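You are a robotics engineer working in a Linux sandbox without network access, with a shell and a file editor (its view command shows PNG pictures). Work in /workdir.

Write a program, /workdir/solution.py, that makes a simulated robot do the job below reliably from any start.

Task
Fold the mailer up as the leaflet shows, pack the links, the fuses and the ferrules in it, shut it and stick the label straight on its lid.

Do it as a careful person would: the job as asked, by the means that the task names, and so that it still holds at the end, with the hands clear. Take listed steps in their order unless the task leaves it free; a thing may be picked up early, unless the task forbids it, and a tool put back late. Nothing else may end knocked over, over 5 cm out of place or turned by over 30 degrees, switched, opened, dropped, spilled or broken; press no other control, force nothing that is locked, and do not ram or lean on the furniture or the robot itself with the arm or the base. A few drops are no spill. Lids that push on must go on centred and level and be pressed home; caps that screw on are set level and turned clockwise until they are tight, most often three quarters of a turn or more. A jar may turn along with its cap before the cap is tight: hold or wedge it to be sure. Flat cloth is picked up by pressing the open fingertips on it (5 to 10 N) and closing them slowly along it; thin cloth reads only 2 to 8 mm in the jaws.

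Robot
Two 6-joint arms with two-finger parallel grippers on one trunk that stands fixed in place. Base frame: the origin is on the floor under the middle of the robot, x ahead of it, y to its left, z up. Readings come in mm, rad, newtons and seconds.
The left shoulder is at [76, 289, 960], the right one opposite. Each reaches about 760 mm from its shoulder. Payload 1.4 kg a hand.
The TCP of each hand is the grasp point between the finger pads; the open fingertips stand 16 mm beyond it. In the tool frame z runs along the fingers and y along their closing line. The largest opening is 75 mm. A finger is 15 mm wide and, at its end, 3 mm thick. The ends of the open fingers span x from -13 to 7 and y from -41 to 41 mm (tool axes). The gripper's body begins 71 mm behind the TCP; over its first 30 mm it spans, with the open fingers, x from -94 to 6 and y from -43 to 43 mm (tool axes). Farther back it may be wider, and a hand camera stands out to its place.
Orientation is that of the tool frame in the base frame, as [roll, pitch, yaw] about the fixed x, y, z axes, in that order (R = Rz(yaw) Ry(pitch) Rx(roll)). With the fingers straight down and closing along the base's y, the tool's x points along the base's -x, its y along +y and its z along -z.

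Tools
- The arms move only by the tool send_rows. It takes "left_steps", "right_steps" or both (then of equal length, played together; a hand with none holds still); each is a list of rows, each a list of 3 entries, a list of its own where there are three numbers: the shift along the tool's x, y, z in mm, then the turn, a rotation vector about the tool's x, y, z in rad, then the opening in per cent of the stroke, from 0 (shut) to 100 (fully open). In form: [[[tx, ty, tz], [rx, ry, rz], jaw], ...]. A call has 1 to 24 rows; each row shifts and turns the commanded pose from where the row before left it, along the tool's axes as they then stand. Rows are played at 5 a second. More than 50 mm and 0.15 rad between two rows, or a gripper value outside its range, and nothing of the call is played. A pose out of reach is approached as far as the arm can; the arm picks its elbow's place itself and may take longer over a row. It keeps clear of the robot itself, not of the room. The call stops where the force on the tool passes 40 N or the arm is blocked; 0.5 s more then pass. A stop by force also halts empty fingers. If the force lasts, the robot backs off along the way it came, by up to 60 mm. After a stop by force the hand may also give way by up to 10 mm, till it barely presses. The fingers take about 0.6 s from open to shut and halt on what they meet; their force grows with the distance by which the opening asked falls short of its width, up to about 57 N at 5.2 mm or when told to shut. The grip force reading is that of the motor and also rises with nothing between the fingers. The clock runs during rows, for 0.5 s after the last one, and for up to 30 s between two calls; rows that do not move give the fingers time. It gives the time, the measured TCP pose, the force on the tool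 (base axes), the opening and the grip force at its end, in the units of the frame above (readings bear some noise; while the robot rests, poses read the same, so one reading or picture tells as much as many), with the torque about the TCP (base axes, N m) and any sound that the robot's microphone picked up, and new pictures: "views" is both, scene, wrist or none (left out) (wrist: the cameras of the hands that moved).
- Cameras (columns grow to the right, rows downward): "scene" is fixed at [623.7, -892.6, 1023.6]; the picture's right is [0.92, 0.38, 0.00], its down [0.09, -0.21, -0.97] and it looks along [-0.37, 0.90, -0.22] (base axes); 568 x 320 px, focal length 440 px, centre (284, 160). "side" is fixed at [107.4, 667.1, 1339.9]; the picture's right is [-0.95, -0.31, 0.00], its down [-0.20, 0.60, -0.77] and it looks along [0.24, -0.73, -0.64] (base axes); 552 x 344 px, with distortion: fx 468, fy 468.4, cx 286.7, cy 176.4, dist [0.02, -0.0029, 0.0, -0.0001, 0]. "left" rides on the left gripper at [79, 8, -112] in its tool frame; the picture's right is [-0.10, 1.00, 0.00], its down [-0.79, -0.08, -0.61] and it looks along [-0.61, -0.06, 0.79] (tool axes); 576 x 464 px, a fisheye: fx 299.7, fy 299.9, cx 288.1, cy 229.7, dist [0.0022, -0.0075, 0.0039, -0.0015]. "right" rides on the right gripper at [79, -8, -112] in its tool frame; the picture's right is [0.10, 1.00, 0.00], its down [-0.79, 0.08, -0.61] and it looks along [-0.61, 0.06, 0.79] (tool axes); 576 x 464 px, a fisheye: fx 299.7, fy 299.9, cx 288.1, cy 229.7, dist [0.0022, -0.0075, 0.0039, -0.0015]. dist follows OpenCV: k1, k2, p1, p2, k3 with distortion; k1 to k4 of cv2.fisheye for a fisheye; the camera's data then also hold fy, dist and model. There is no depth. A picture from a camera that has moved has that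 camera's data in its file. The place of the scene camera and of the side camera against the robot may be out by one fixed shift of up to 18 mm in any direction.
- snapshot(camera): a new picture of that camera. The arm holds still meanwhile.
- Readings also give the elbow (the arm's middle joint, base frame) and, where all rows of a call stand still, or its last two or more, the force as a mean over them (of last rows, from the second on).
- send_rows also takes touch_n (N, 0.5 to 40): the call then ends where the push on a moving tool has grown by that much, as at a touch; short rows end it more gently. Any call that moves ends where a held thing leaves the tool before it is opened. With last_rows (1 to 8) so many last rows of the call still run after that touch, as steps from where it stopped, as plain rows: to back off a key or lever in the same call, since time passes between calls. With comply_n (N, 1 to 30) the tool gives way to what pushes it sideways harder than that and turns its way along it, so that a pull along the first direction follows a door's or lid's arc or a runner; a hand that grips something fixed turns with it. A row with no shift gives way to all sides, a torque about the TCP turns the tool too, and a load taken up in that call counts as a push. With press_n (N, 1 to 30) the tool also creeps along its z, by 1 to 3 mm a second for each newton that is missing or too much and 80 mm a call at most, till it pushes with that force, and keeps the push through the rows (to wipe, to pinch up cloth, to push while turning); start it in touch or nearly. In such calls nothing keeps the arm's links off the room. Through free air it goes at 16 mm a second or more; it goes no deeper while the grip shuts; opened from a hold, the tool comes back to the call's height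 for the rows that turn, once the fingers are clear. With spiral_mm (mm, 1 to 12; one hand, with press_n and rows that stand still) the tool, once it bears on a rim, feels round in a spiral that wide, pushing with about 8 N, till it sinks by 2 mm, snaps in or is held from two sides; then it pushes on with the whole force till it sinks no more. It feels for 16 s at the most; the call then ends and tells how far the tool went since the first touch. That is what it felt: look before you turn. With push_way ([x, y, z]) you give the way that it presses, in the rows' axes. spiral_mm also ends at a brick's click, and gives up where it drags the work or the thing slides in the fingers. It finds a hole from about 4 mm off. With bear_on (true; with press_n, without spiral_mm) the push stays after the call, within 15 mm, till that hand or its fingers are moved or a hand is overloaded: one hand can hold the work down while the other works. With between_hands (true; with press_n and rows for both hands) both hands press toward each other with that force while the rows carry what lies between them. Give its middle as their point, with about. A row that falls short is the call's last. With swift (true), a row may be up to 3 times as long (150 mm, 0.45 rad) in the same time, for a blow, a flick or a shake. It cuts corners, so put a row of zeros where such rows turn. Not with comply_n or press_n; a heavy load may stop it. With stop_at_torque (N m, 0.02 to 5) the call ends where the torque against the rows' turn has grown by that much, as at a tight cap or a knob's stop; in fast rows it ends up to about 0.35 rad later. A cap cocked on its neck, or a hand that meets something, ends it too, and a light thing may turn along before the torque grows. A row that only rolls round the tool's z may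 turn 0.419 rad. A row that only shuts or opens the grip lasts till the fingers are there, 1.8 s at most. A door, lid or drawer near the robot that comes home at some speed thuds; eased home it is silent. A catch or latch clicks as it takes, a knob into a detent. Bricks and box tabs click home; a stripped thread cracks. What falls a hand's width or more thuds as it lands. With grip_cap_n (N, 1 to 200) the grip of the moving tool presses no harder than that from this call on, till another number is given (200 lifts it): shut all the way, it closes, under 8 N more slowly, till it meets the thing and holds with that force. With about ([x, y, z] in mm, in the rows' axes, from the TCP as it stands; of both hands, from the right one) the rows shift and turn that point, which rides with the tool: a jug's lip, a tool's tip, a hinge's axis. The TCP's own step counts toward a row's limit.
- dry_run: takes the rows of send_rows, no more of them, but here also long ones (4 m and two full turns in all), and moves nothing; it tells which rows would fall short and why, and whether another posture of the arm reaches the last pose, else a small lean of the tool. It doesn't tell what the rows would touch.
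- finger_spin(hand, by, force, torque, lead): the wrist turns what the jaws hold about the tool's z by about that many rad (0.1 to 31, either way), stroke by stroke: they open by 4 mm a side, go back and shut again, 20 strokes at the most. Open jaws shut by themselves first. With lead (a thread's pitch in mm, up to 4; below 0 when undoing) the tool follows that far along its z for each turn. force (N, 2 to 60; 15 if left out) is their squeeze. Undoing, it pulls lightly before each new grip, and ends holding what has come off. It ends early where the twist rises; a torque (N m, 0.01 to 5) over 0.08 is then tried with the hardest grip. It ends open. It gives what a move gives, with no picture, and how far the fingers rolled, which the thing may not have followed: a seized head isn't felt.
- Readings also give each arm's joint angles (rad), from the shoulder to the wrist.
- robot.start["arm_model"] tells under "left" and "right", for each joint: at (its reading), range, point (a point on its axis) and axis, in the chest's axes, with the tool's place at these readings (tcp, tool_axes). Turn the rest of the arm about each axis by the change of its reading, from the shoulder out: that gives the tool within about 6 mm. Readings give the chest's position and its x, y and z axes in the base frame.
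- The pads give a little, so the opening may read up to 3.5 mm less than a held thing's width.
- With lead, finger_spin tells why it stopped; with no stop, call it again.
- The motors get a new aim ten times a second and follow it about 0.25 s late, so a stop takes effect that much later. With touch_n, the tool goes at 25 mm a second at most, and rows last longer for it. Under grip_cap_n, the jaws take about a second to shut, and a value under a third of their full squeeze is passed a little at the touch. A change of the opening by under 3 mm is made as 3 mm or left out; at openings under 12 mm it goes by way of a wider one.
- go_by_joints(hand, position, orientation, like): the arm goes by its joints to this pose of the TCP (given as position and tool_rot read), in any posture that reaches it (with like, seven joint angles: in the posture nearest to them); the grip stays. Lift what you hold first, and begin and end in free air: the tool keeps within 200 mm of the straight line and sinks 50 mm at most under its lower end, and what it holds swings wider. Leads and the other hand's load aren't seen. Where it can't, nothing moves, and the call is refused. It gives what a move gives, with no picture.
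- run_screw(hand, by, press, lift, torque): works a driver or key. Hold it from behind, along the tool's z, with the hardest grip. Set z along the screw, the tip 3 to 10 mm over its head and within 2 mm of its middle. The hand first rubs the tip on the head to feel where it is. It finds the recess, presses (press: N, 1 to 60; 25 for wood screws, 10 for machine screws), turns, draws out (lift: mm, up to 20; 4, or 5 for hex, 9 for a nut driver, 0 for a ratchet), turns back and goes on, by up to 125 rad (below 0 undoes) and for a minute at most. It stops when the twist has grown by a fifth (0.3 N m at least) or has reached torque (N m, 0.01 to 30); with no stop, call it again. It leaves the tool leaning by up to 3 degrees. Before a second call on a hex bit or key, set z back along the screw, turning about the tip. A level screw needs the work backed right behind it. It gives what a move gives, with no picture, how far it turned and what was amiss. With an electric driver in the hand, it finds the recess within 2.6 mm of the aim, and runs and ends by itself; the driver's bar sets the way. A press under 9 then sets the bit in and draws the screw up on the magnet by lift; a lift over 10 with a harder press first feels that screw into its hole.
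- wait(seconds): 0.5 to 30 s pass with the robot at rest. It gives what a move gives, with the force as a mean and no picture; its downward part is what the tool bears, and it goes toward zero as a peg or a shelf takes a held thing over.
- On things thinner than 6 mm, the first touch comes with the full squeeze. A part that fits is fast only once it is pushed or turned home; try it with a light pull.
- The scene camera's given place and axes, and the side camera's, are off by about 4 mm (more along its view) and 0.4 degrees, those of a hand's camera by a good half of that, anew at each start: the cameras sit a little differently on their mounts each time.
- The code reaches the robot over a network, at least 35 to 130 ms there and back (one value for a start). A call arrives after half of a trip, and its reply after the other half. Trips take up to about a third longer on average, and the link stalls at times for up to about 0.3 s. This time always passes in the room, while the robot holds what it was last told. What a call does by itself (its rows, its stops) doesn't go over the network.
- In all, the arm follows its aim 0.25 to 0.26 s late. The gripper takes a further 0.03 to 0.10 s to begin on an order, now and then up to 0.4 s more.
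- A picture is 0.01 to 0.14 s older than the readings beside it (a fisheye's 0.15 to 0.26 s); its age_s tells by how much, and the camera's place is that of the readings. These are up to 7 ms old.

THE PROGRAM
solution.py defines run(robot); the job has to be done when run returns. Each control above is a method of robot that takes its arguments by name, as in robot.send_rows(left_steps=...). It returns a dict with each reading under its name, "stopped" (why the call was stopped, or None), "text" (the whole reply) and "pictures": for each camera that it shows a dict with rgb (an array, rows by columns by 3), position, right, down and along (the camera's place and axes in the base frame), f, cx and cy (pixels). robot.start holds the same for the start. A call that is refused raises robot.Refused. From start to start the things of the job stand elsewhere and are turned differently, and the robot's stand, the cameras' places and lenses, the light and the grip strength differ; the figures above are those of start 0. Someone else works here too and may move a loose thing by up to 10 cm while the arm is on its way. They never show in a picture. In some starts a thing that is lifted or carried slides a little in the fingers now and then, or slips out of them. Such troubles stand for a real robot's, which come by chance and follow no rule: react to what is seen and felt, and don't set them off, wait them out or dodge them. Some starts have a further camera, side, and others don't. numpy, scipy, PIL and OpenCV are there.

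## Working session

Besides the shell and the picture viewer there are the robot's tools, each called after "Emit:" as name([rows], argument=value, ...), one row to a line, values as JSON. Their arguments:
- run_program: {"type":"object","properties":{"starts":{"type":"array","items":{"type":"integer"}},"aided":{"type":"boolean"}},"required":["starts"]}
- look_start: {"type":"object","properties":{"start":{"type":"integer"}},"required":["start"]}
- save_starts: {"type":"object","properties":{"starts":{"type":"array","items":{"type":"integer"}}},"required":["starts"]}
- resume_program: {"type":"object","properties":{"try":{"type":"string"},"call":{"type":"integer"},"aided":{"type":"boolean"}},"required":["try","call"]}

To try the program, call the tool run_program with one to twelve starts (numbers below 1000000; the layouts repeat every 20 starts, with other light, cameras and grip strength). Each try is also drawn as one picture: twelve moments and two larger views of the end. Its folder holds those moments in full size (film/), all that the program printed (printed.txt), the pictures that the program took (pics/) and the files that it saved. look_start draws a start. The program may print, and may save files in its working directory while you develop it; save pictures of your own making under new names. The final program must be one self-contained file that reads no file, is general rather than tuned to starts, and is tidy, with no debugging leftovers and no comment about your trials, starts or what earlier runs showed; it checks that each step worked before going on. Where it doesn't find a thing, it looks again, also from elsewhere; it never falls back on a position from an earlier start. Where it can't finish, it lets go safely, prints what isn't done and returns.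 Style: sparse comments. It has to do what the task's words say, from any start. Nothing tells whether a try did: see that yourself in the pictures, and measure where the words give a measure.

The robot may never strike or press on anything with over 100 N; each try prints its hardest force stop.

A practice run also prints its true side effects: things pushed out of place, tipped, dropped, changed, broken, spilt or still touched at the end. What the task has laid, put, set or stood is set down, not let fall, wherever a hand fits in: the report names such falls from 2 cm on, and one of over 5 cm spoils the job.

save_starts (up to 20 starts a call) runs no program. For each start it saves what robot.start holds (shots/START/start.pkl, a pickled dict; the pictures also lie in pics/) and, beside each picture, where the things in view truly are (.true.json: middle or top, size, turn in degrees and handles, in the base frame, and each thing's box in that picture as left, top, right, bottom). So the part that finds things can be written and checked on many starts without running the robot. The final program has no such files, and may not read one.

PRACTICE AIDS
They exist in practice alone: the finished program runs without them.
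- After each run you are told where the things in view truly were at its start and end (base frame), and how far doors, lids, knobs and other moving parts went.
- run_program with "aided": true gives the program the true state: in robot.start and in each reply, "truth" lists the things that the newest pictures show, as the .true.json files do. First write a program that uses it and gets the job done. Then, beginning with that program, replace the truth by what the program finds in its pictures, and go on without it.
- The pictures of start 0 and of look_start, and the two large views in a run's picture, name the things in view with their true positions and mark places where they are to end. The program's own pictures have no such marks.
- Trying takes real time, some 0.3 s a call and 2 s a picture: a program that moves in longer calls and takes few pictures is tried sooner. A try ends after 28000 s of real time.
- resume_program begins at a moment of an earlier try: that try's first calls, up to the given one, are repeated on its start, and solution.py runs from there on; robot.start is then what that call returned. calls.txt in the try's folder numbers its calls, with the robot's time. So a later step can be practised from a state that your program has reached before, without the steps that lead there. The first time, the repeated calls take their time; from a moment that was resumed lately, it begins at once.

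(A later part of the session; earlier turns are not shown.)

Emit:
run_program(starts=[150,151,152,153,154,155,156,157,158,159])

```text
start 150: the program ran to its end; ended at 781 s after 374 calls; force stops 0; side effects: none; picture: runs/156_start150/film.png
truly, at the start (base frame, mm): mailer middle [333.0, 52.0, 721.0], turned -58.0 degrees; links middle [489.0, -227.0, 737.0], turned 0.0 degrees; mailer inside top [336.0, 54.0, 723.0], turned -58.0 degrees; fuses middle [489.0, -305.0, 737.0], turned 0.0 degrees; ferrules middle [488.0, -383.0, 737.0], turned 0.0 degrees; label middle [377.0, 363.0, 795.0], turned -90.0 degrees; mailer front wall middle [259.0, 6.0, 721.0], turned to 0.0 degrees (shut 90.0, open 0.0); mailer left front ear middle [206.0, 94.0, 721.0], turned to -0.0 degrees (shut 90.0, open 0.0); mailer left outer wall middle [270.0, 153.0, 721.0], turned to -0.0 degrees (shut 90.0, open 0.0); mailer left wall top middle [249.0, 186.0, 721.0], turned to -0.0 degrees (shut 90.0, open 0.0); mailer right front ear middle [314.0, -80.0, 721.0], turned to -0.0 degrees (shut 90.0, open 0.0); mailer back wall middle [407.0, 98.0, 721.0], turned to -0.0 degrees (shut 90.0, open 0.0); mailer left back ear middle [351.0, 184.0, 721.0], turned to 0.0 degrees (shut 90.0, open 0.0); mailer right outer wall middle [396.0, -49.0, 721.0], turned to -0.0 degrees (shut 90.0, open 0.0); mailer left inner wall middle [229.0, 218.0, 721.0], turned to -0.0 degrees (shut 90.0, open 0.0); mailer right back ear middle [459.0, 10.0, 721.0], turned to 0.0 degrees (shut 90.0, open 0.0)
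truly, at the end (base frame, mm): mailer middle [394.0, -9.0, 721.0], turned -91.0 degrees; links middle [398.0, -9.0, 731.0], turned 0.0 degrees; mailer inside top [398.0, -9.0, 723.0], turned -91.0 degrees; fuses middle [395.0, -10.0, 747.0], turned -1.0 degrees; ferrules middle [395.0, -9.0, 763.0], turned -2.0 degrees; label middle [393.0, -31.0, 792.0], turned -92.0 degrees; mailer right wall top middle [392.0, -89.0, 792.0], turned to 94.4 degrees (shut 90.0, open 0.0); mailer left wall top middle [395.0, 72.0, 792.0], turned to 93.1 degrees (shut 90.0, open 0.0); mailer right outer wall middle [392.0, -92.0, 757.0], turned to 89.6 degrees (shut 90.0, open 0.0); mailer left outer wall middle [396.0, 75.0, 757.0], turned to 89.6 degrees (shut 90.0, open 0.0); mailer right front ear middle [363.0, -88.0, 756.0], turned to 89.5 degrees (shut 90.0, open 0.0); mailer left front ear middle [366.0, 72.0, 756.0], turned to 89.5 degrees (shut 90.0, open 0.0); mailer right lid wing middle [394.0, -80.0, 764.0], turned to 90.9 degrees (shut 90.0, open 0.0); mailer left lid wing middle [397.0, 62.0, 764.0], turned to 93.3 degrees (shut 90.0, open 0.0); mailer right inner wall middle [392.0, -85.0, 757.0], turned to 85.0 degrees (shut 90.0, open 0.0); mailer left inner wall middle [395.0, 68.0, 758.0], turned to 86.3 degrees (shut 90.0, open 0.0)
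truly, parts that move: mailer front wall turns from 90 (shut) to 0 (open) degrees: 0 at the start, 0 to 152.9 on the way, 89.3 at the end; mailer left front ear turns from 90 (shut) to 0 (open) degrees: -0 at the start, -43.7 to 167.8 on the way, 89.5 at the end; mailer left outer wall turns from 90 (shut) to 0 (open) degrees: -0 at the start, -0 to 90.4 on the way, 89.6 at the end; mailer left wall top turns from 90 (shut) to 0 (open) degrees: -0 at the start, -0.8 to 93.2 on the way, 93.1 at the end; mailer right front ear turns from 90 (shut) to 0 (open) degrees: -0 at the start, -43.7 to 167.7 on the way, 89.5 at the end; mailer back wall turns from 90 (shut) to 0 (open) degrees: -0 at the start, -0.2 to 155.5 on the way, 91.1 at the end; mailer left back ear turns from 90 (shut) to 0 (open) degrees: 0 at the start, -52.7 to 165.5 on the way, 89.5 at the end; mailer right outer wall turns from 90 (shut) to 0 (open) degrees: -0 at the start, -0.3 to 90.4 on the way, 89.6 at the end
The mailer is folded, packed, shut and labelled.

start 151: the program ran to its end; ended at 764 s after 370 calls; force stops 1, the hardest at 40 N; side effects: none; picture: runs/156_start151/film.png
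truly, at the start (base frame, mm): mailer middle [290.0, -90.0, 721.0], turned -73.0 degrees; links middle [505.0, -209.0, 737.0], turned -1.0 degrees; mailer inside top [294.0, -89.0, 723.0], turned -73.0 degrees; fuses middle [503.0, -286.0, 737.0], turned -1.0 degrees; ferrules middle [501.0, -364.0, 737.0], turned -1.0 degrees; label middle [378.0, 376.0, 795.0], turned -90.0 degrees; mailer left outer wall middle [256.0, 24.0, 721.0], turned to -0.0 degrees (shut 90.0, open 0.0); mailer left wall top middle [245.0, 61.0, 721.0], turned to -0.0 degrees (shut 90.0, open 0.0); mailer left back ear middle [343.0, 33.0, 721.0], turned to 0.0 degrees (shut 90.0, open 0.0); mailer left inner wall middle [234.0, 97.0, 721.0], turned to -0.0 degrees (shut 90.0, open 0.0); mailer right inner wall middle [347.0, -278.0, 721.0], turned to -0.0 degrees (shut 90.0, open 0.0); mailer left front ear middle [179.0, -17.0, 721.0], turned to -0.0 degrees (shut 90.0, open 0.0); mailer right wall top middle [336.0, -242.0, 721.0], turned to -0.0 degrees (shut 90.0, open 0.0); mailer right outer wall middle [324.0, -204.0, 721.0], turned to -0.0 degrees (shut 90.0, open 0.0); mailer back wall middle [374.0, -65.0, 721.0], turned to -0.0 degrees (shut 90.0, open 0.0); mailer right front ear middle [238.0, -213.0, 721.0], turned to -0.0 degrees (shut 90.0, open 0.0)
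truly, at the end (base frame, mm): mailer middle [395.0, -12.0, 721.0], turned -91.0 degrees; links middle [398.0, -13.0, 731.0], turned -1.0 degrees; mailer inside top [399.0, -12.0, 723.0], turned -91.0 degrees; fuses middle [399.0, -13.0, 747.0], turned -2.0 degrees; ferrules middle [399.0, -12.0, 763.0], turned -2.0 degrees; label middle [392.0, -30.0, 792.0], turned -91.0 degrees; mailer right wall top middle [394.0, -92.0, 792.0], turned to 90.5 degrees (shut 90.0, open 0.0); mailer left wall top middle [397.0, 68.0, 792.0], turned to 94.2 degrees (shut 90.0, open 0.0); mailer right outer wall middle [394.0, -96.0, 757.0], turned to 89.6 degrees (shut 90.0, open 0.0); mailer left outer wall middle [397.0, 71.0, 757.0], turned to 89.6 degrees (shut 90.0, open 0.0); mailer right front ear middle [365.0, -92.0, 756.0], turned to 89.5 degrees (shut 90.0, open 0.0); mailer right lid wing middle [396.0, -83.0, 764.0], turned to 92.9 degrees (shut 90.0, open 0.0); mailer left front ear middle [368.0, 69.0, 756.0], turned to 89.5 degrees (shut 90.0, open 0.0); mailer right inner wall middle [394.0, -88.0, 758.0], turned to 89.0 degrees (shut 90.0, open 0.0); mailer left lid wing middle [399.0, 59.0, 764.0], turned to 92.5 degrees (shut 90.0, open 0.0); mailer left inner wall middle [397.0, 64.0, 757.0], turned to 85.2 degrees (shut 90.0, open 0.0)
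truly, parts that move: mailer left outer wall turns from 90 (shut) to 0 (open) degrees: -0 at the start, -0 to 90.4 on the way, 89.6 at the end; mailer left wall top turns from 90 (shut) to 0 (open) degrees: -0 at the start, -0.7 to 94.4 on the way, 94.2 at the end; mailer left back ear turns from 90 (shut) to 0 (open) degrees: 0 at the start, -52.4 to 164.3 on the way, 89.5 at the end; mailer left inner wall turns from 90 (shut) to 0 (open) degrees: -0 at the start, -0 to 124.9 on the way, 85.2 at the end; mailer right inner wall turns from 90 (shut) to 0 (open) degrees: -0 at the start, -0 to 124.7 on the way, 89 at the end; mailer left front ear turns from 90 (shut) to 0 (open) degrees: -0 at the start, -34 to 167.9 on the way, 89.5 at the end; mailer right wall top turns from 90 (shut) to 0 (open) degrees: -0 at the start, -0.7 to 90.7 on the way, 90.5 at the end; mailer right outer wall turns from 90 (shut) to 0 (open) degrees: -0 at the start, -1.9 to 90.4 on the way, 89.6 at the end
Trying again: stopped in row 11 (right hand): the force on the tool passed its limit at 40 N (the readings are from after the stop); the commanded pose is now the measured one
The mailer is folded, packed, shut and labelled.

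start 152: the program ran to its end; ended at 787 s after 378 calls; force stops 0; side effects: none; picture: runs/156_start152/film.png
truly, at the start (base frame, mm): mailer middle [424.0, 65.0, 721.0], turned -107.0 degrees; links middle [577.0, -173.0, 737.0], turned -4.0 degrees; mailer inside top [428.0, 64.0, 723.0], turned -107.0 degrees; fuses middle [572.0, -251.0, 737.0], turned -4.0 degrees; ferrules middle [567.0, -329.0, 737.0], turned -4.0 degrees; label middle [494.0, 417.0, 795.0], turned -90.0 degrees; mailer front wall middle [341.0, 90.0, 721.0], turned to 0.0 degrees (shut 90.0, open 0.0); mailer left front ear middle [371.0, 188.0, 721.0], turned to -0.0 degrees (shut 90.0, open 0.0); mailer left outer wall middle [458.0, 179.0, 721.0], turned to -0.0 degrees (shut 90.0, open 0.0); mailer right front ear middle [313.0, -9.0, 721.0], turned to -0.0 degrees (shut 90.0, open 0.0); mailer left wall top middle [469.0, 217.0, 721.0], turned to -0.0 degrees (shut 90.0, open 0.0); mailer left inner wall middle [480.0, 253.0, 721.0], turned to -0.0 degrees (shut 90.0, open 0.0); mailer right outer wall middle [390.0, -49.0, 721.0], turned to -0.0 degrees (shut 90.0, open 0.0); mailer left back ear middle [535.0, 139.0, 721.0], turned to 0.0 degrees (shut 90.0, open 0.0); mailer back wall middle [508.0, 41.0, 721.0], turned to -0.0 degrees (shut 90.0, open 0.0); mailer right wall top middle [379.0, -86.0, 721.0], turned to -0.0 degrees (shut 90.0, open 0.0)
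truly, at the end (base frame, mm): mailer middle [399.0, -12.0, 721.0], turned -89.0 degrees; links middle [405.0, -15.0, 731.0], turned 3.0 degrees; fuses middle [409.0, -11.0, 747.0], turned 2.0 degrees; ferrules middle [408.0, -11.0, 763.0], turned 3.0 degrees; label middle [396.0, -31.0, 792.0], turned -89.0 degrees; mailer left wall top middle [398.0, 68.0, 792.0], turned to 91.1 degrees (shut 90.0, open 0.0); mailer right wall top middle [401.0, -92.0, 792.0], turned to 90.6 degrees (shut 90.0, open 0.0); mailer left outer wall middle [398.0, 72.0, 757.0], turned to 89.6 degrees (shut 90.0, open 0.0); mailer left front ear middle [369.0, 68.0, 756.0], turned to 89.5 degrees (shut 90.0, open 0.0); mailer left lid wing middle [400.0, 59.0, 764.0], turned to 92.8 degrees (shut 90.0, open 0.0); mailer left inner wall middle [398.0, 64.0, 758.0], turned to 88.4 degrees (shut 90.0, open 0.0); mailer right outer wall middle [401.0, -95.0, 757.0], turned to 89.6 degrees (shut 90.0, open 0.0); mailer right lid wing middle [403.0, -84.0, 764.0], turned to 90.8 degrees (shut 90.0, open 0.0); mailer left back ear middle [426.0, 69.0, 755.0], turned to 89.5 degrees (shut 90.0, open 0.0); mailer right inner wall middle [401.0, -88.0, 758.0], turned to 88.8 degrees (shut 90.0, open 0.0); mailer lid middle [400.0, -12.0, 790.0], turned to 91.5 degrees (shut 90.0, open 0.0)
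truly, parts that move: mailer front wall turns from 90 (shut) to 0 (open) degrees: 0 at the start, 0 to 151.2 on the way, 89.3 at the end; mailer left front ear turns from 90 (shut) to 0 (open) degrees: -0 at the start, -37.4 to 169.8 on the way, 89.5 at the end; mailer left outer wall turns from 90 (shut) to 0 (open) degrees: -0 at the start, -0 to 90.4 on the way, 89.6 at the end; mailer right front ear turns from 90 (shut) to 0 (open) degrees: -0 at the start, -37.4 to 167.1 on the way, 89.5 at the end; mailer left wall top turns from 90 (shut) to 0 (open) degrees: -0 at the start, -0.8 to 91.3 on the way, 91.1 at the end; mailer left inner wall turns from 90 (shut) to 0 (open) degrees: -0 at the start, -0 to 129.1 on the way, 88.4 at the end; mailer right outer wall turns from 90 (shut) to 0 (open) degrees: -0 at the start, -1 to 90.4 on the way, 89.6 at the end; mailer left back ear turns from 90 (shut) to 0 (open) degrees: 0 at the start, -52.7 to 164.1 on the way, 89.5 at the end
The mailer is folded, packed, shut and labelled.

start 153: the program ran to its end; ended at 797 s after 389 calls; force stops 0; side effects: none; picture: runs/156_start153/film.png
truly, at the start (base frame, mm): mailer middle [317.0, -21.0, 721.0], turned -69.0 degrees; links middle [535.0, -149.0, 737.0], turned -1.0 degrees; mailer inside top [321.0, -20.0, 723.0], turned -69.0 degrees; fuses middle [533.0, -227.0, 737.0], turned -1.0 degrees; ferrules middle [532.0, -305.0, 737.0], turned -1.0 degrees; label middle [434.0, 360.0, 795.0], turned -89.0 degrees; mailer right inner wall middle [389.0, -204.0, 721.0], turned to -0.0 degrees (shut 90.0, open 0.0); mailer right wall top middle [375.0, -168.0, 721.0], turned to -0.0 degrees (shut 90.0, open 0.0); mailer right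 front ear middle [275.0, -148.0, 721.0], turned to -0.0 degrees (shut 90.0, open 0.0); mailer right outer wall middle [361.0, -132.0, 721.0], turned to -0.0 degrees (shut 90.0, open 0.0); mailer left outer wall middle [273.0, 89.0, 721.0], turned to -0.0 degrees (shut 90.0, open 0.0); mailer left wall top middle [259.0, 125.0, 721.0], turned to -0.0 degrees (shut 90.0, open 0.0); mailer left front ear middle [200.0, 43.0, 721.0], turned to -0.0 degrees (shut 90.0, open 0.0); mailer left inner wall middle [245.0, 161.0, 721.0], turned to -0.0 degrees (shut 90.0, open 0.0); mailer right back ear middle [434.0, -86.0, 721.0], turned to 0.0 degrees (shut 90.0, open 0.0); mailer left back ear middle [359.0, 105.0, 721.0], turned to 0.0 degrees (shut 90.0, open 0.0)
truly, at the end (base frame, mm): mailer middle [374.0, -8.0, 721.0], turned -92.0 degrees; links middle [380.0, -8.0, 731.0], turned -1.0 degrees; mailer inside top [378.0, -8.0, 723.0], turned -92.0 degrees; fuses middle [378.0, -7.0, 747.0], turned -1.0 degrees; ferrules middle [378.0, -7.0, 763.0], turned -1.0 degrees; label middle [373.0, -30.0, 792.0], turned -92.0 degrees; mailer right wall top middle [372.0, -88.0, 793.0], turned to 82.6 degrees (shut 90.0, open 0.0); mailer left wall top middle [377.0, 73.0, 792.0], turned to 93.8 degrees (shut 90.0, open 0.0); mailer right outer wall middle [372.0, -91.0, 757.0], turned to 89.7 degrees (shut 90.0, open 0.0); mailer left outer wall middle [377.0, 76.0, 757.0], turned to 89.6 degrees (shut 90.0, open 0.0); mailer right front ear middle [343.0, -87.0, 756.0], turned to 89.5 degrees (shut 90.0, open 0.0); mailer left front ear middle [348.0, 73.0, 756.0], turned to 89.5 degrees (shut 90.0, open 0.0); mailer left lid wing middle [379.0, 65.0, 764.0], turned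 to 89.2 degrees (shut 90.0, open 0.0); mailer right inner wall middle [372.0, -84.0, 759.0], turned to 96.7 degrees (shut 90.0, open 0.0); mailer right lid wing middle [374.0, -79.0, 764.0], turned to 92.4 degrees (shut 90.0, open 0.0); mailer left inner wall middle [377.0, 69.0, 757.0], turned to 85.6 degrees (shut 90.0, open 0.0)
truly, parts that move: mailer right inner wall turns from 90 (shut) to 0 (open) degrees: -0 at the start, -0 to 125.2 on the way, 96.7 at the end; mailer right wall top turns from 90 (shut) to 0 (open) degrees: -0 at the start, -0.6 to 83 on the way, 82.6 at the end; mailer right front ear turns from 90 (shut) to 0 (open) degrees: -0 at the start, -45.7 to 170 on the way, 89.5 at the end; mailer right outer wall turns from 90 (shut) to 0 (open) degrees: -0 at the start, -0.6 to 90.4 on the way, 89.7 at the end; mailer left outer wall turns from 90 (shut) to 0 (open) degrees: -0 at the start, -0 to 90.4 on the way, 89.6 at the end; mailer left wall top turns from 90 (shut) to 0 (open) degrees: -0 at the start, -0.7 to 94 on the way, 93.8 at the end; mailer left front ear turns from 90 (shut) to 0 (open) degrees: -0 at the start, -45.7 to 172 on the way, 89.5 at the end; mailer left inner wall turns from 90 (shut) to 0 (open) degrees: -0 at the start, -0 to 125.3 on the way, 85.6 at the end
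The mailer is folded, packed, shut and labelled.

start 154: the program ran to its end; ended at 770 s after 371 calls; force stops 0; side effects: none; picture: runs/156_start154/film.png
truly, at the start (base frame, mm): mailer middle [377.0, -18.0, 721.0], turned -79.0 degrees; links middle [598.0, -155.0, 737.0], turned -5.0 degrees; mailer inside top [381.0, -17.0, 723.0], turned -79.0 degrees; fuses middle [591.0, -233.0, 737.0], turned -5.0 degrees; ferrules middle [584.0, -310.0, 737.0], turned -5.0 degrees; label middle [485.0, 410.0, 795.0], turned -91.0 degrees; mailer left outer wall middle [354.0, 99.0, 721.0], turned to -0.0 degrees (shut 90.0, open 0.0); mailer left wall top middle [346.0, 137.0, 721.0], turned to -0.0 degrees (shut 90.0, open 0.0); mailer left front ear middle [273.0, 66.0, 721.0], turned to -0.0 degrees (shut 90.0, open 0.0); mailer left inner wall middle [339.0, 174.0, 721.0], turned to -0.0 degrees (shut 90.0, open 0.0); mailer left back ear middle [441.0, 100.0, 721.0], turned to 0.0 degrees (shut 90.0, open 0.0); mailer front wall middle [292.0, -35.0, 721.0], turned to 0.0 degrees (shut 90.0, open 0.0); mailer back wall middle [463.0, -1.0, 721.0], turned to -0.0 degrees (shut 90.0, open 0.0); mailer left lid wing middle [526.0, 112.0, 721.0], turned to 0.0 degrees (shut 90.0, open 0.0); mailer right front ear middle [314.0, -135.0, 721.0], turned to -0.0 degrees (shut 90.0, open 0.0); mailer lid middle [546.0, 16.0, 721.0], turned to -0.0 degrees (shut 90.0, open 0.0)
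truly, at the end (base frame, mm): mailer middle [379.0, -6.0, 721.0], turned -89.0 degrees; links middle [384.0, -7.0, 731.0], turned 2.0 degrees; mailer inside top [383.0, -5.0, 723.0], turned -89.0 degrees; fuses middle [385.0, -7.0, 747.0], turned 2.0 degrees; ferrules middle [386.0, -6.0, 763.0], turned 2.0 degrees; label middle [377.0, -27.0, 792.0], turned -88.0 degrees; mailer right wall top middle [381.0, -86.0, 792.0], turned to 94.2 degrees (shut 90.0, open 0.0); mailer left wall top middle [377.0, 75.0, 792.0], turned to 94.1 degrees (shut 90.0, open 0.0); mailer left outer wall middle [377.0, 78.0, 757.0], turned to 89.6 degrees (shut 90.0, open 0.0); mailer right outer wall middle [381.0, -89.0, 757.0], turned to 89.6 degrees (shut 90.0, open 0.0); mailer left front ear middle [348.0, 74.0, 756.0], turned to 89.5 degrees (shut 90.0, open 0.0); mailer right lid wing middle [383.0, -78.0, 764.0], turned to 89.2 degrees (shut 90.0, open 0.0); mailer right front ear middle [352.0, -86.0, 756.0], turned to 89.5 degrees (shut 90.0, open 0.0); mailer left lid wing middle [379.0, 67.0, 764.0], turned to 89.2 degrees (shut 90.0, open 0.0); mailer left inner wall middle [377.0, 71.0, 757.0], turned to 85.3 degrees (shut 90.0, open 0.0); mailer right inner wall middle [381.0, -82.0, 757.0], turned to 85.2 degrees (shut 90.0, open 0.0)
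truly, parts that move: mailer left outer wall turns from 90 (shut) to 0 (open) degrees: -0 at the start, -0 to 90.4 on the way, 89.6 at the end; mailer left wall top turns from 90 (shut) to 0 (open) degrees: -0 at the start, -0.7 to 94.3 on the way, 94.1 at the end; mailer left front ear turns from 90 (shut) to 0 (open) degrees: -0 at the start, -35 to 172 on the way, 89.5 at the end; mailer left inner wall turns from 90 (shut) to 0 (open) degrees: -0 at the start, -0 to 125.3 on the way, 85.3 at the end; mailer left back ear turns from 90 (shut) to 0 (open) degrees: 0 at the start, -52.3 to 154.2 on the way, 89.5 at the end; mailer front wall turns from 90 (shut) to 0 (open) degrees: 0 at the start, 0 to 150.6 on the way, 89.3 at the end; mailer back wall turns from 90 (shut) to 0 (open) degrees: -0 at the start, -3.6 to 155.4 on the way, 91.1 at the end; mailer left lid wing turns from 90 (shut) to 0 (open) degrees: 0 at the start, 0 to 147.6 on the way, 89.2 at the end
The mailer is folded, packed, shut and labelled.

start 155: the program ran to its end; ended at 799 s after 372 calls; force stops 0; side effects: none; picture: runs/156_start155/film.png
truly, at the start (base frame, mm): mailer middle [354.0, -14.0, 721.0], turned -70.0 degrees; links middle [528.0, -247.0, 737.0], turned 12.0 degrees; mailer inside top [358.0, -13.0, 723.0], turned -70.0 degrees; fuses middle [544.0, -324.0, 737.0], turned 12.0 degrees; ferrules middle [560.0, -400.0, 737.0], turned 12.0 degrees; label middle [451.0, 272.0, 795.0], turned -90.0 degrees; mailer left outer wall middle [313.0, 98.0, 721.0], turned to -0.0 degrees (shut 90.0, open 0.0); mailer left wall top middle [300.0, 134.0, 721.0], turned to -0.0 degrees (shut 90.0, open 0.0); mailer left back ear middle [399.0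, 112.0, 721.0], turned to 0.0 degrees (shut 90.0, open 0.0); mailer left front ear middle [239.0, 53.0, 721.0], turned to -0.0 degrees (shut 90.0, open 0.0); mailer left inner wall middle [287.0, 170.0, 721.0], turned to -0.0 degrees (shut 90.0, open 0.0); mailer back wall middle [436.0, 16.0, 721.0], turned to -0.0 degrees (shut 90.0, open 0.0); mailer front wall middle [273.0, -44.0, 721.0], turned to 0.0 degrees (shut 90.0, open 0.0); mailer left lid wing middle [482.0, 137.0, 721.0], turned to 0.0 degrees (shut 90.0, open 0.0); mailer lid middle [516.0, 45.0, 721.0], turned to -0.0 degrees (shut 90.0, open 0.0); mailer right back ear middle [470.0, -81.0, 721.0], turned to 0.0 degrees (shut 90.0, open 0.0)
truly, at the end (base frame, mm): mailer middle [390.0, -38.0, 721.0], turned -90.0 degrees; links middle [396.0, -40.0, 731.0], turned 1.0 degrees; mailer inside top [394.0, -38.0, 723.0], turned -90.0 degrees; fuses middle [394.0, -39.0, 747.0], turned 0.0 degrees; ferrules middle [391.0, -40.0, 763.0], turned 1.0 degrees; label middle [390.0, -59.0, 792.0], turned -90.0 degrees; mailer left wall top middle [390.0, 42.0, 793.0], turned to 90.1 degrees (shut 90.0, open 0.0); mailer right wall top middle [390.0, -118.0, 793.0], turned to 85.0 degrees (shut 90.0, open 0.0); mailer left outer wall middle [390.0, 46.0, 757.0], turned to 89.6 degrees (shut 90.0, open 0.0); mailer right outer wall middle [390.0, -121.0, 757.0], turned to 89.6 degrees (shut 90.0, open 0.0); mailer left front ear middle [361.0, 42.0, 756.0], turned to 89.5 degrees (shut 90.0, open 0.0); mailer left lid wing middle [393.0, 35.0, 764.0], turned to 89.2 degrees (shut 90.0, open 0.0); mailer right front ear middle [361.0, -118.0, 756.0], turned to 89.5 degrees (shut 90.0, open 0.0); mailer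 left inner wall middle [390.0, 39.0, 758.0], turned to 89.3 degrees (shut 90.0, open 0.0); mailer right lid wing middle [392.0, -109.0, 764.0], turned to 92.1 degrees (shut 90.0, open 0.0); mailer right inner wall middle [390.0, -114.0, 758.0], turned to 94.4 degrees (shut 90.0, open 0.0)
truly, parts that move: mailer left outer wall turns from 90 (shut) to 0 (open) degrees: -0 at the start, -0 to 90.4 on the way, 89.6 at the end; mailer left wall top turns from 90 (shut) to 0 (open) degrees: -0 at the start, -0.9 to 90.3 on the way, 90.1 at the end; mailer left back ear turns from 90 (shut) to 0 (open) degrees: 0 at the start, -54.6 to 160.1 on the way, 89.5 at the end; mailer left front ear turns from 90 (shut) to 0 (open) degrees: -0 at the start, -32.7 to 171.1 on the way, 89.5 at the end; mailer left inner wall turns from 90 (shut) to 0 (open) degrees: -0 at the start, -0 to 125.9 on the way, 89.3 at the end; mailer back wall turns from 90 (shut) to 0 (open) degrees: -0 at the start, -0.2 to 155.9 on the way, 91.1 at the end; mailer front wall turns from 90 (shut) to 0 (open) degrees: 0 at the start, 0 to 150 on the way, 89.3 at the end; mailer left lid wing turns from 90 (shut) to 0 (open) degrees: 0 at the start, -0.2 to 147.1 on the way, 89.2 at the end
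The mailer is folded, packed, shut and labelled.

start 156: the program ran to its end; ended at 773 s after 375 calls; force stops 0; side effects: none; picture: runs/156_start156/film.png
truly, at the start (base frame, mm): mailer middle [324.0, 10.0, 721.0], turned -87.0 degrees; links middle [565.0, -179.0, 737.0], turned -4.0 degrees; mailer inside top [328.0, 10.0, 723.0], turned -87.0 degrees; fuses middle [560.0, -257.0, 737.0], turned -4.0 degrees; ferrules middle [554.0, -334.0, 737.0], turned -4.0 degrees; label middle [441.0, 424.0, 795.0], turned -91.0 degrees; mailer left outer wall middle [318.0, 129.0, 721.0], turned to -0.0 degrees (shut 90.0, open 0.0); mailer left back ear middle [404.0, 117.0, 721.0], turned to 0.0 degrees (shut 90.0, open 0.0); mailer left wall top middle [316.0, 168.0, 721.0], turned to -0.0 degrees (shut 90.0, open 0.0); mailer left front ear middle [233.0, 109.0, 721.0], turned to -0.0 degrees (shut 90.0, open 0.0); mailer back wall middle [411.0, 15.0, 721.0], turned to -0.0 degrees (shut 90.0, open 0.0); mailer front wall middle [237.0, 6.0, 721.0], turned to 0.0 degrees (shut 90.0, open 0.0); mailer left inner wall middle [314.0, 206.0, 721.0], turned to -0.0 degrees (shut 90.0, open 0.0); mailer left lid wing middle [491.0, 117.0, 721.0], turned to 0.0 degrees (shut 90.0, open 0.0); mailer lid middle [496.0, 19.0, 721.0], turned to -0.0 degrees (shut 90.0, open 0.0); mailer right outer wall middle [330.0, -109.0, 721.0], turned to -0.0 degrees (shut 90.0, open 0.0)
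truly, at the end (base frame, mm): mailer middle [381.0, -17.0, 721.0], turned -91.0 degrees; links middle [385.0, -19.0, 731.0], turned -2.0 degrees; mailer inside top [385.0, -17.0, 723.0], turned -91.0 degrees; fuses middle [389.0, -20.0, 747.0], turned -1.0 degrees; ferrules middle [390.0, -19.0, 763.0], turned -2.0 degrees; label middle [379.0, -37.0, 792.0], turned -92.0 degrees; mailer left wall top middle [383.0, 63.0, 792.0], turned to 94.1 degrees (shut 90.0, open 0.0); mailer right wall top middle [379.0, -97.0, 792.0], turned to 94.0 degrees (shut 90.0, open 0.0); mailer left outer wall middle [383.0, 66.0, 757.0], turned to 89.6 degrees (shut 90.0, open 0.0); mailer left front ear middle [353.0, 63.0, 756.0], turned to 89.5 degrees (shut 90.0, open 0.0); mailer right outer wall middle [379.0, -101.0, 757.0], turned to 89.6 degrees (shut 90.0, open 0.0); mailer left lid wing middle [385.0, 53.0, 764.0], turned to 94.2 degrees (shut 90.0, open 0.0); mailer left inner wall middle [382.0, 59.0, 757.0], turned to 85.3 degrees (shut 90.0, open 0.0); mailer right front ear middle [350.0, -97.0, 756.0], turned to 89.5 degrees (shut 90.0, open 0.0); mailer right lid wing middle [381.0, -89.0, 764.0], turned to 91.1 degrees (shut 90.0, open 0.0); mailer right inner wall middle [379.0, -94.0, 757.0], turned to 85.4 degrees (shut 90.0, open 0.0)
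truly, parts that move: mailer left outer wall turns from 90 (shut) to 0 (open) degrees: -0 at the start, -0 to 90.4 on the way, 89.6 at the end; mailer left back ear turns from 90 (shut) to 0 (open) degrees: 0 at the start, -53.9 to 157.1 on the way, 89.5 at the end; mailer left wall top turns from 90 (shut) to 0 (open) degrees: -0 at the start, -0.7 to 94.3 on the way, 94.1 at the end; mailer left front ear turns from 90 (shut) to 0 (open) degrees: -0 at the start, -35.8 to 172 on the way, 89.5 at the end; mailer back wall turns from 90 (shut) to 0 (open) degrees: -0 at the start, -0.6 to 155.8 on the way, 91.1 at the end; mailer front wall turns from 90 (shut) to 0 (open) degrees: 0 at the start, 0 to 150.8 on the way, 89.3 at the end; mailer left inner wall turns from 90 (shut) to 0 (open) degrees: -0 at the start, -0 to 124.8 on the way, 85.3 at the end; mailer left lid wing turns from 90 (shut) to 0 (open) degrees: 0 at the start, 0 to 159.7 on the way, 94.2 at the end
The mailer is folded, packed, shut and labelled.

start 157: the program ran to its end; ended at 796 s after 357 calls; force stops 0; side effects: none; picture: runs/156_start157/film.png
truly, at the start (base frame, mm): mailer middle [381.0, 100.0, 721.0], turned -63.0 degrees; links middle [594.0, -335.0, 737.0], turned -93.0 degrees; mailer inside top [385.0, 102.0, 723.0], turned -63.0 degrees; fuses middle [517.0, -331.0, 737.0], turned -93.0 degrees; ferrules middle [439.0, -327.0, 737.0], turned -93.0 degrees; label middle [446.0, 469.0, 795.0], turned -91.0 degrees; mailer left outer wall middle [326.0, 205.0, 721.0], turned to -0.0 degrees (shut 90.0, open 0.0); mailer back wall middle [459.0, 140.0, 721.0], turned to -0.0 degrees (shut 90.0, open 0.0); mailer front wall middle [304.0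, 60.0, 721.0], turned to 0.0 degrees (shut 90.0, open 0.0); mailer left back ear middle [410.0, 230.0, 721.0], turned to 0.0 degrees (shut 90.0, open 0.0); mailer left front ear middle [258.0, 152.0, 721.0], turned to -0.0 degrees (shut 90.0, open 0.0); mailer left wall top middle [309.0, 240.0, 721.0], turned to -0.0 degrees (shut 90.0, open 0.0); mailer right outer wall middle [436.0, -6.0, 721.0], turned to -0.0 degrees (shut 90.0, open 0.0); mailer left inner wall middle [291.0, 274.0, 721.0], turned to -0.0 degrees (shut 90.0, open 0.0); mailer right back ear middle [504.0, 48.0, 721.0], turned to 0.0 degrees (shut 90.0, open 0.0); mailer right front ear middle [352.0, -31.0, 721.0], turned to -0.0 degrees (shut 90.0, open 0.0)
truly, at the end (base frame, mm): mailer middle [376.0, -10.0, 721.0], turned -88.0 degrees; links middle [385.0, -9.0, 731.0], turned -174.0 degrees; mailer inside top [380.0, -10.0, 723.0], turned -88.0 degrees; fuses middle [383.0, -10.0, 747.0], turned -174.0 degrees; ferrules middle [380.0, -10.0, 763.0], turned -176.0 degrees; label middle [371.0, -30.0, 792.0], turned -87.0 degrees; mailer left wall top middle [373.0, 70.0, 792.0], turned to 94.4 degrees (shut 90.0, open 0.0); mailer right wall top middle [379.0, -91.0, 793.0], turned to 86.4 degrees (shut 90.0, open 0.0); mailer left outer wall middle [373.0, 73.0, 757.0], turned to 89.6 degrees (shut 90.0, open 0.0); mailer right outer wall middle [379.0, -94.0, 757.0], turned to 89.6 degrees (shut 90.0, open 0.0); mailer left front ear middle [344.0, 69.0, 756.0], turned to 89.5 degrees (shut 90.0, open 0.0); mailer left lid wing middle [376.0, 62.0, 764.0], turned to 89.2 degrees (shut 90.0, open 0.0); mailer right front ear middle [350.0, -92.0, 756.0], turned to 89.5 degrees (shut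 90.0, open 0.0); mailer right lid wing middle [381.0, -82.0, 764.0], turned to 90.5 degrees (shut 90.0, open 0.0); mailer left inner wall middle [373.0, 66.0, 757.0], turned to 85.0 degrees (shut 90.0, open 0.0); mailer right inner wall middle [379.0, -87.0, 758.0], turned to 93.0 degrees (shut 90.0, open 0.0)
truly, parts that move: mailer left outer wall turns from 90 (shut) to 0 (open) degrees: -0 at the start, -0 to 90.4 on the way, 89.6 at the end; mailer back wall turns from 90 (shut) to 0 (open) degrees: -0 at the start, -1.4 to 155.3 on the way, 91.1 at the end; mailer front wall turns from 90 (shut) to 0 (open) degrees: 0 at the start, 0 to 150.4 on the way, 89.3 at the end; mailer left back ear turns from 90 (shut) to 0 (open) degrees: 0 at the start, -51.9 to 161 on the way, 89.5 at the end; mailer left front ear turns from 90 (shut) to 0 (open) degrees: -0 at the start, -34.2 to 167.5 on the way, 89.5 at the end; mailer left wall top turns from 90 (shut) to 0 (open) degrees: -0 at the start, -0.7 to 94.6 on the way, 94.4 at the end; mailer right outer wall turns from 90 (shut) to 0 (open) degrees: -0 at the start, -1.3 to 90.4 on the way, 89.6 at the end; mailer left inner wall turns from 90 (shut) to 0 (open) degrees: -0 at the start, -0 to 130.3 on the way, 85 at the end
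The mailer is folded, packed, shut and labelled.

start 158: the program ran to its end; ended at 811 s after 389 calls; force stops 0; side effects: none; picture: runs/156_start158/film.png
truly, at the start (base frame, mm): mailer middle [373.0, -69.0, 721.0], turned -83.0 degrees; links middle [608.0, -224.0, 737.0], turned 0.0 degrees; mailer inside top [377.0, -69.0, 723.0], turned -83.0 degrees; fuses middle [608.0, -302.0, 737.0], turned 0.0 degrees; ferrules middle [608.0, -380.0, 737.0], turned 0.0 degrees; label middle [484.0, 376.0, 795.0], turned -91.0 degrees; mailer left front ear middle [276.0, 22.0, 721.0], turned to -0.0 degrees (shut 90.0, open 0.0); mailer left outer wall middle [359.0, 49.0, 721.0], turned to -0.0 degrees (shut 90.0, open 0.0); mailer left wall top middle [354.0, 87.0, 721.0], turned to -0.0 degrees (shut 90.0, open 0.0); mailer left inner wall middle [350.0, 125.0, 721.0], turned to -0.0 degrees (shut 90.0, open 0.0); mailer front wall middle [287.0, -80.0, 721.0], turned to 0.0 degrees (shut 90.0, open 0.0); mailer left back ear middle [446.0, 43.0, 721.0], turned to 0.0 degrees (shut 90.0, open 0.0); mailer back wall middle [460.0, -59.0, 721.0], turned to -0.0 degrees (shut 90.0, open 0.0); mailer right front ear middle [301.0, -182.0, 721.0], turned to -0.0 degrees (shut 90.0, open 0.0); mailer left lid wing middle [532.0, 49.0, 721.0], turned to 0.0 degrees (shut 90.0, open 0.0); mailer right outer wall middle [388.0, -188.0, 721.0], turned to -0.0 degrees (shut 90.0, open 0.0)
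truly, at the end (base frame, mm): mailer middle [387.0, -12.0, 721.0], turned -92.0 degrees; links middle [393.0, -14.0, 731.0], turned 0.0 degrees; mailer inside top [391.0, -12.0, 723.0], turned -92.0 degrees; fuses middle [394.0, -13.0, 747.0], turned -1.0 degrees; ferrules middle [395.0, -12.0, 763.0], turned -1.0 degrees; label middle [385.0, -32.0, 792.0], turned -92.0 degrees; mailer left wall top middle [389.0, 69.0, 792.0], turned to 94.5 degrees (shut 90.0, open 0.0); mailer right wall top middle [385.0, -92.0, 792.0], turned to 92.4 degrees (shut 90.0, open 0.0); mailer left outer wall middle [390.0, 72.0, 757.0], turned to 89.6 degrees (shut 90.0, open 0.0); mailer right outer wall middle [385.0, -95.0, 757.0], turned to 89.6 degrees (shut 90.0, open 0.0); mailer left front ear middle [360.0, 69.0, 756.0], turned to 89.5 degrees (shut 90.0, open 0.0); mailer right front ear middle [356.0, -91.0, 756.0], turned to 89.5 degrees (shut 90.0, open 0.0); mailer left lid wing middle [391.0, 59.0, 764.0], turned to 92.5 degrees (shut 90.0, open 0.0); mailer left inner wall middle [389.0, 65.0, 757.0], turned to 84.9 degrees (shut 90.0, open 0.0); mailer right lid wing middle [387.0, -82.0, 764.0], turned to 93.5 degrees (shut 90.0, open 0.0); mailer right inner wall middle [385.0, -88.0, 758.0], turned to 87.0 degrees (shut 90.0, open 0.0)
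truly, parts that move: mailer left front ear turns from 90 (shut) to 0 (open) degrees: -0 at the start, -34.3 to 171 on the way, 89.5 at the end; mailer left outer wall turns from 90 (shut) to 0 (open) degrees: -0 at the start, -0 to 90.4 on the way, 89.6 at the end; mailer left wall top turns from 90 (shut) to 0 (open) degrees: -0 at the start, -0.9 to 94.7 on the way, 94.5 at the end; mailer left inner wall turns from 90 (shut) to 0 (open) degrees: -0 at the start, -0 to 124.7 on the way, 84.9 at the end; mailer front wall turns from 90 (shut) to 0 (open) degrees: 0 at the start, 0 to 150.4 on the way, 89.3 at the end; mailer left back ear turns from 90 (shut) to 0 (open) degrees: 0 at the start, -53.7 to 163.8 on the way, 89.5 at the end; mailer back wall turns from 90 (shut) to 0 (open) degrees: -0 at the start, -0.5 to 155.8 on the way, 91.1 at the end; mailer right front ear turns from 90 (shut) to 0 (open) degrees: -0 at the start, -34.3 to 172 on the way, 89.5 at the end
Trying again: stopped in row 8 (right hand): the held thing left the tool; the commanded pose is now the measured one
The mailer is folded, packed, shut and labelled.

start 159: the program ran to its end; ended at 812 s after 390 calls; force stops 0; side effects: none; picture: runs/156_start159/film.png
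truly, at the start (base frame, mm): mailer middle [256.0, 53.0, 721.0], turned -61.0 degrees; links middle [487.0, -166.0, 737.0], turned -3.0 degrees; mailer inside top [260.0, 55.0, 723.0], turned -61.0 degrees; fuses middle [483.0, -244.0, 737.0], turned -3.0 degrees; ferrules middle [480.0, -322.0, 737.0], turned -3.0 degrees; label middle [385.0, 390.0, 795.0], turned -89.0 degrees; mailer right inner wall middle [351.0, -118.0, 721.0], turned to -0.0 degrees (shut 90.0, open 0.0); mailer right wall top middle [332.0, -85.0, 721.0], turned to -0.0 degrees (shut 90.0, open 0.0); mailer back wall middle [332.0, 95.0, 721.0], turned to -0.0 degrees (shut 90.0, open 0.0); mailer right outer wall middle [314.0, -51.0, 721.0], turned to -0.0 degrees (shut 90.0, open 0.0); mailer left back ear middle [281.0, 184.0, 721.0], turned to 0.0 degrees (shut 90.0, open 0.0); spares board middle [475.0, -243.0, 724.0], turned -93.0 degrees; mailer lid middle [407.0, 136.0, 721.0], turned to -0.0 degrees (shut 90.0, open 0.0); mailer left lid wing middle [359.0, 222.0, 721.0], turned to 0.0 degrees (shut 90.0, open 0.0); mailer left outer wall middle [199.0, 157.0, 721.0], turned to -0.0 degrees (shut 90.0, open 0.0); mailer right front ear middle [231.0, -78.0, 721.0], turned to -0.0 degrees (shut 90.0, open 0.0)
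truly, at the end (base frame, mm): mailer middle [406.0, -3.0, 721.0], turned -91.0 degrees; links middle [408.0, -2.0, 731.0], turned 1.0 degrees; mailer inside top [410.0, -3.0, 723.0], turned -91.0 degrees; fuses middle [412.0, -5.0, 747.0], turned 0.0 degrees; ferrules middle [411.0, -4.0, 763.0], turned 0.0 degrees; label middle [405.0, -22.0, 792.0], turned -91.0 degrees; mailer right wall top middle [404.0, -83.0, 792.0], turned to 94.4 degrees (shut 90.0, open 0.0); mailer left wall top middle [408.0, 78.0, 792.0], turned to 94.0 degrees (shut 90.0, open 0.0); mailer right outer wall middle [404.0, -86.0, 757.0], turned to 89.6 degrees (shut 90.0, open 0.0); mailer right front ear middle [375.0, -82.0, 756.0], turned to 89.5 degrees (shut 90.0, open 0.0); mailer right lid wing middle [407.0, -75.0, 764.0], turned to 89.6 degrees (shut 90.0, open 0.0); mailer right inner wall middle [404.0, -79.0, 757.0], turned to 85.0 degrees (shut 90.0, open 0.0); mailer left outer wall middle [408.0, 81.0, 757.0], turned to 89.6 degrees (shut 90.0, open 0.0); mailer left front ear middle [379.0, 78.0, 756.0], turned to 89.5 degrees (shut 90.0, open 0.0); mailer left lid wing middle [410.0, 70.0, 764.0], turned to 89.2 degrees (shut 90.0, open 0.0); mailer right back ear middle [432.0, -83.0, 755.0], turned to 89.5 degrees (shut 90.0, open 0.0)
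truly, parts that move: mailer right inner wall turns from 90 (shut) to 0 (open) degrees: -0 at the start, -0 to 125.4 on the way, 85 at the end; mailer right wall top turns from 90 (shut) to 0 (open) degrees: -0 at the start, -0.7 to 94.8 on the way, 94.4 at the end; mailer back wall turns from 90 (shut) to 0 (open) degrees: -0 at the start, -1 to 153.9 on the way, 91.1 at the end; mailer right outer wall turns from 90 (shut) to 0 (open) degrees: -0 at the start, -3 to 90.4 on the way, 89.6 at the end; mailer left back ear turns from 90 (shut) to 0 (open) degrees: 0 at the start, -48.7 to 161.7 on the way, 89.5 at the end; mailer lid turns from 90 (shut) to 0 (open) degrees: -0 at the start, -10.5 to 91.5 on the way, 91.5 at the end; mailer left lid wing turns from 90 (shut) to 0 (open) degrees: 0 at the start, 0 to 146.4 on the way, 89.2 at the end; mailer left outer wall turns from 90 (shut) to 0 (open) degrees: -0 at the start, -0 to 90.4 on the way, 89.6 at the end
The mailer is folded, packed, shut and labelled.
```

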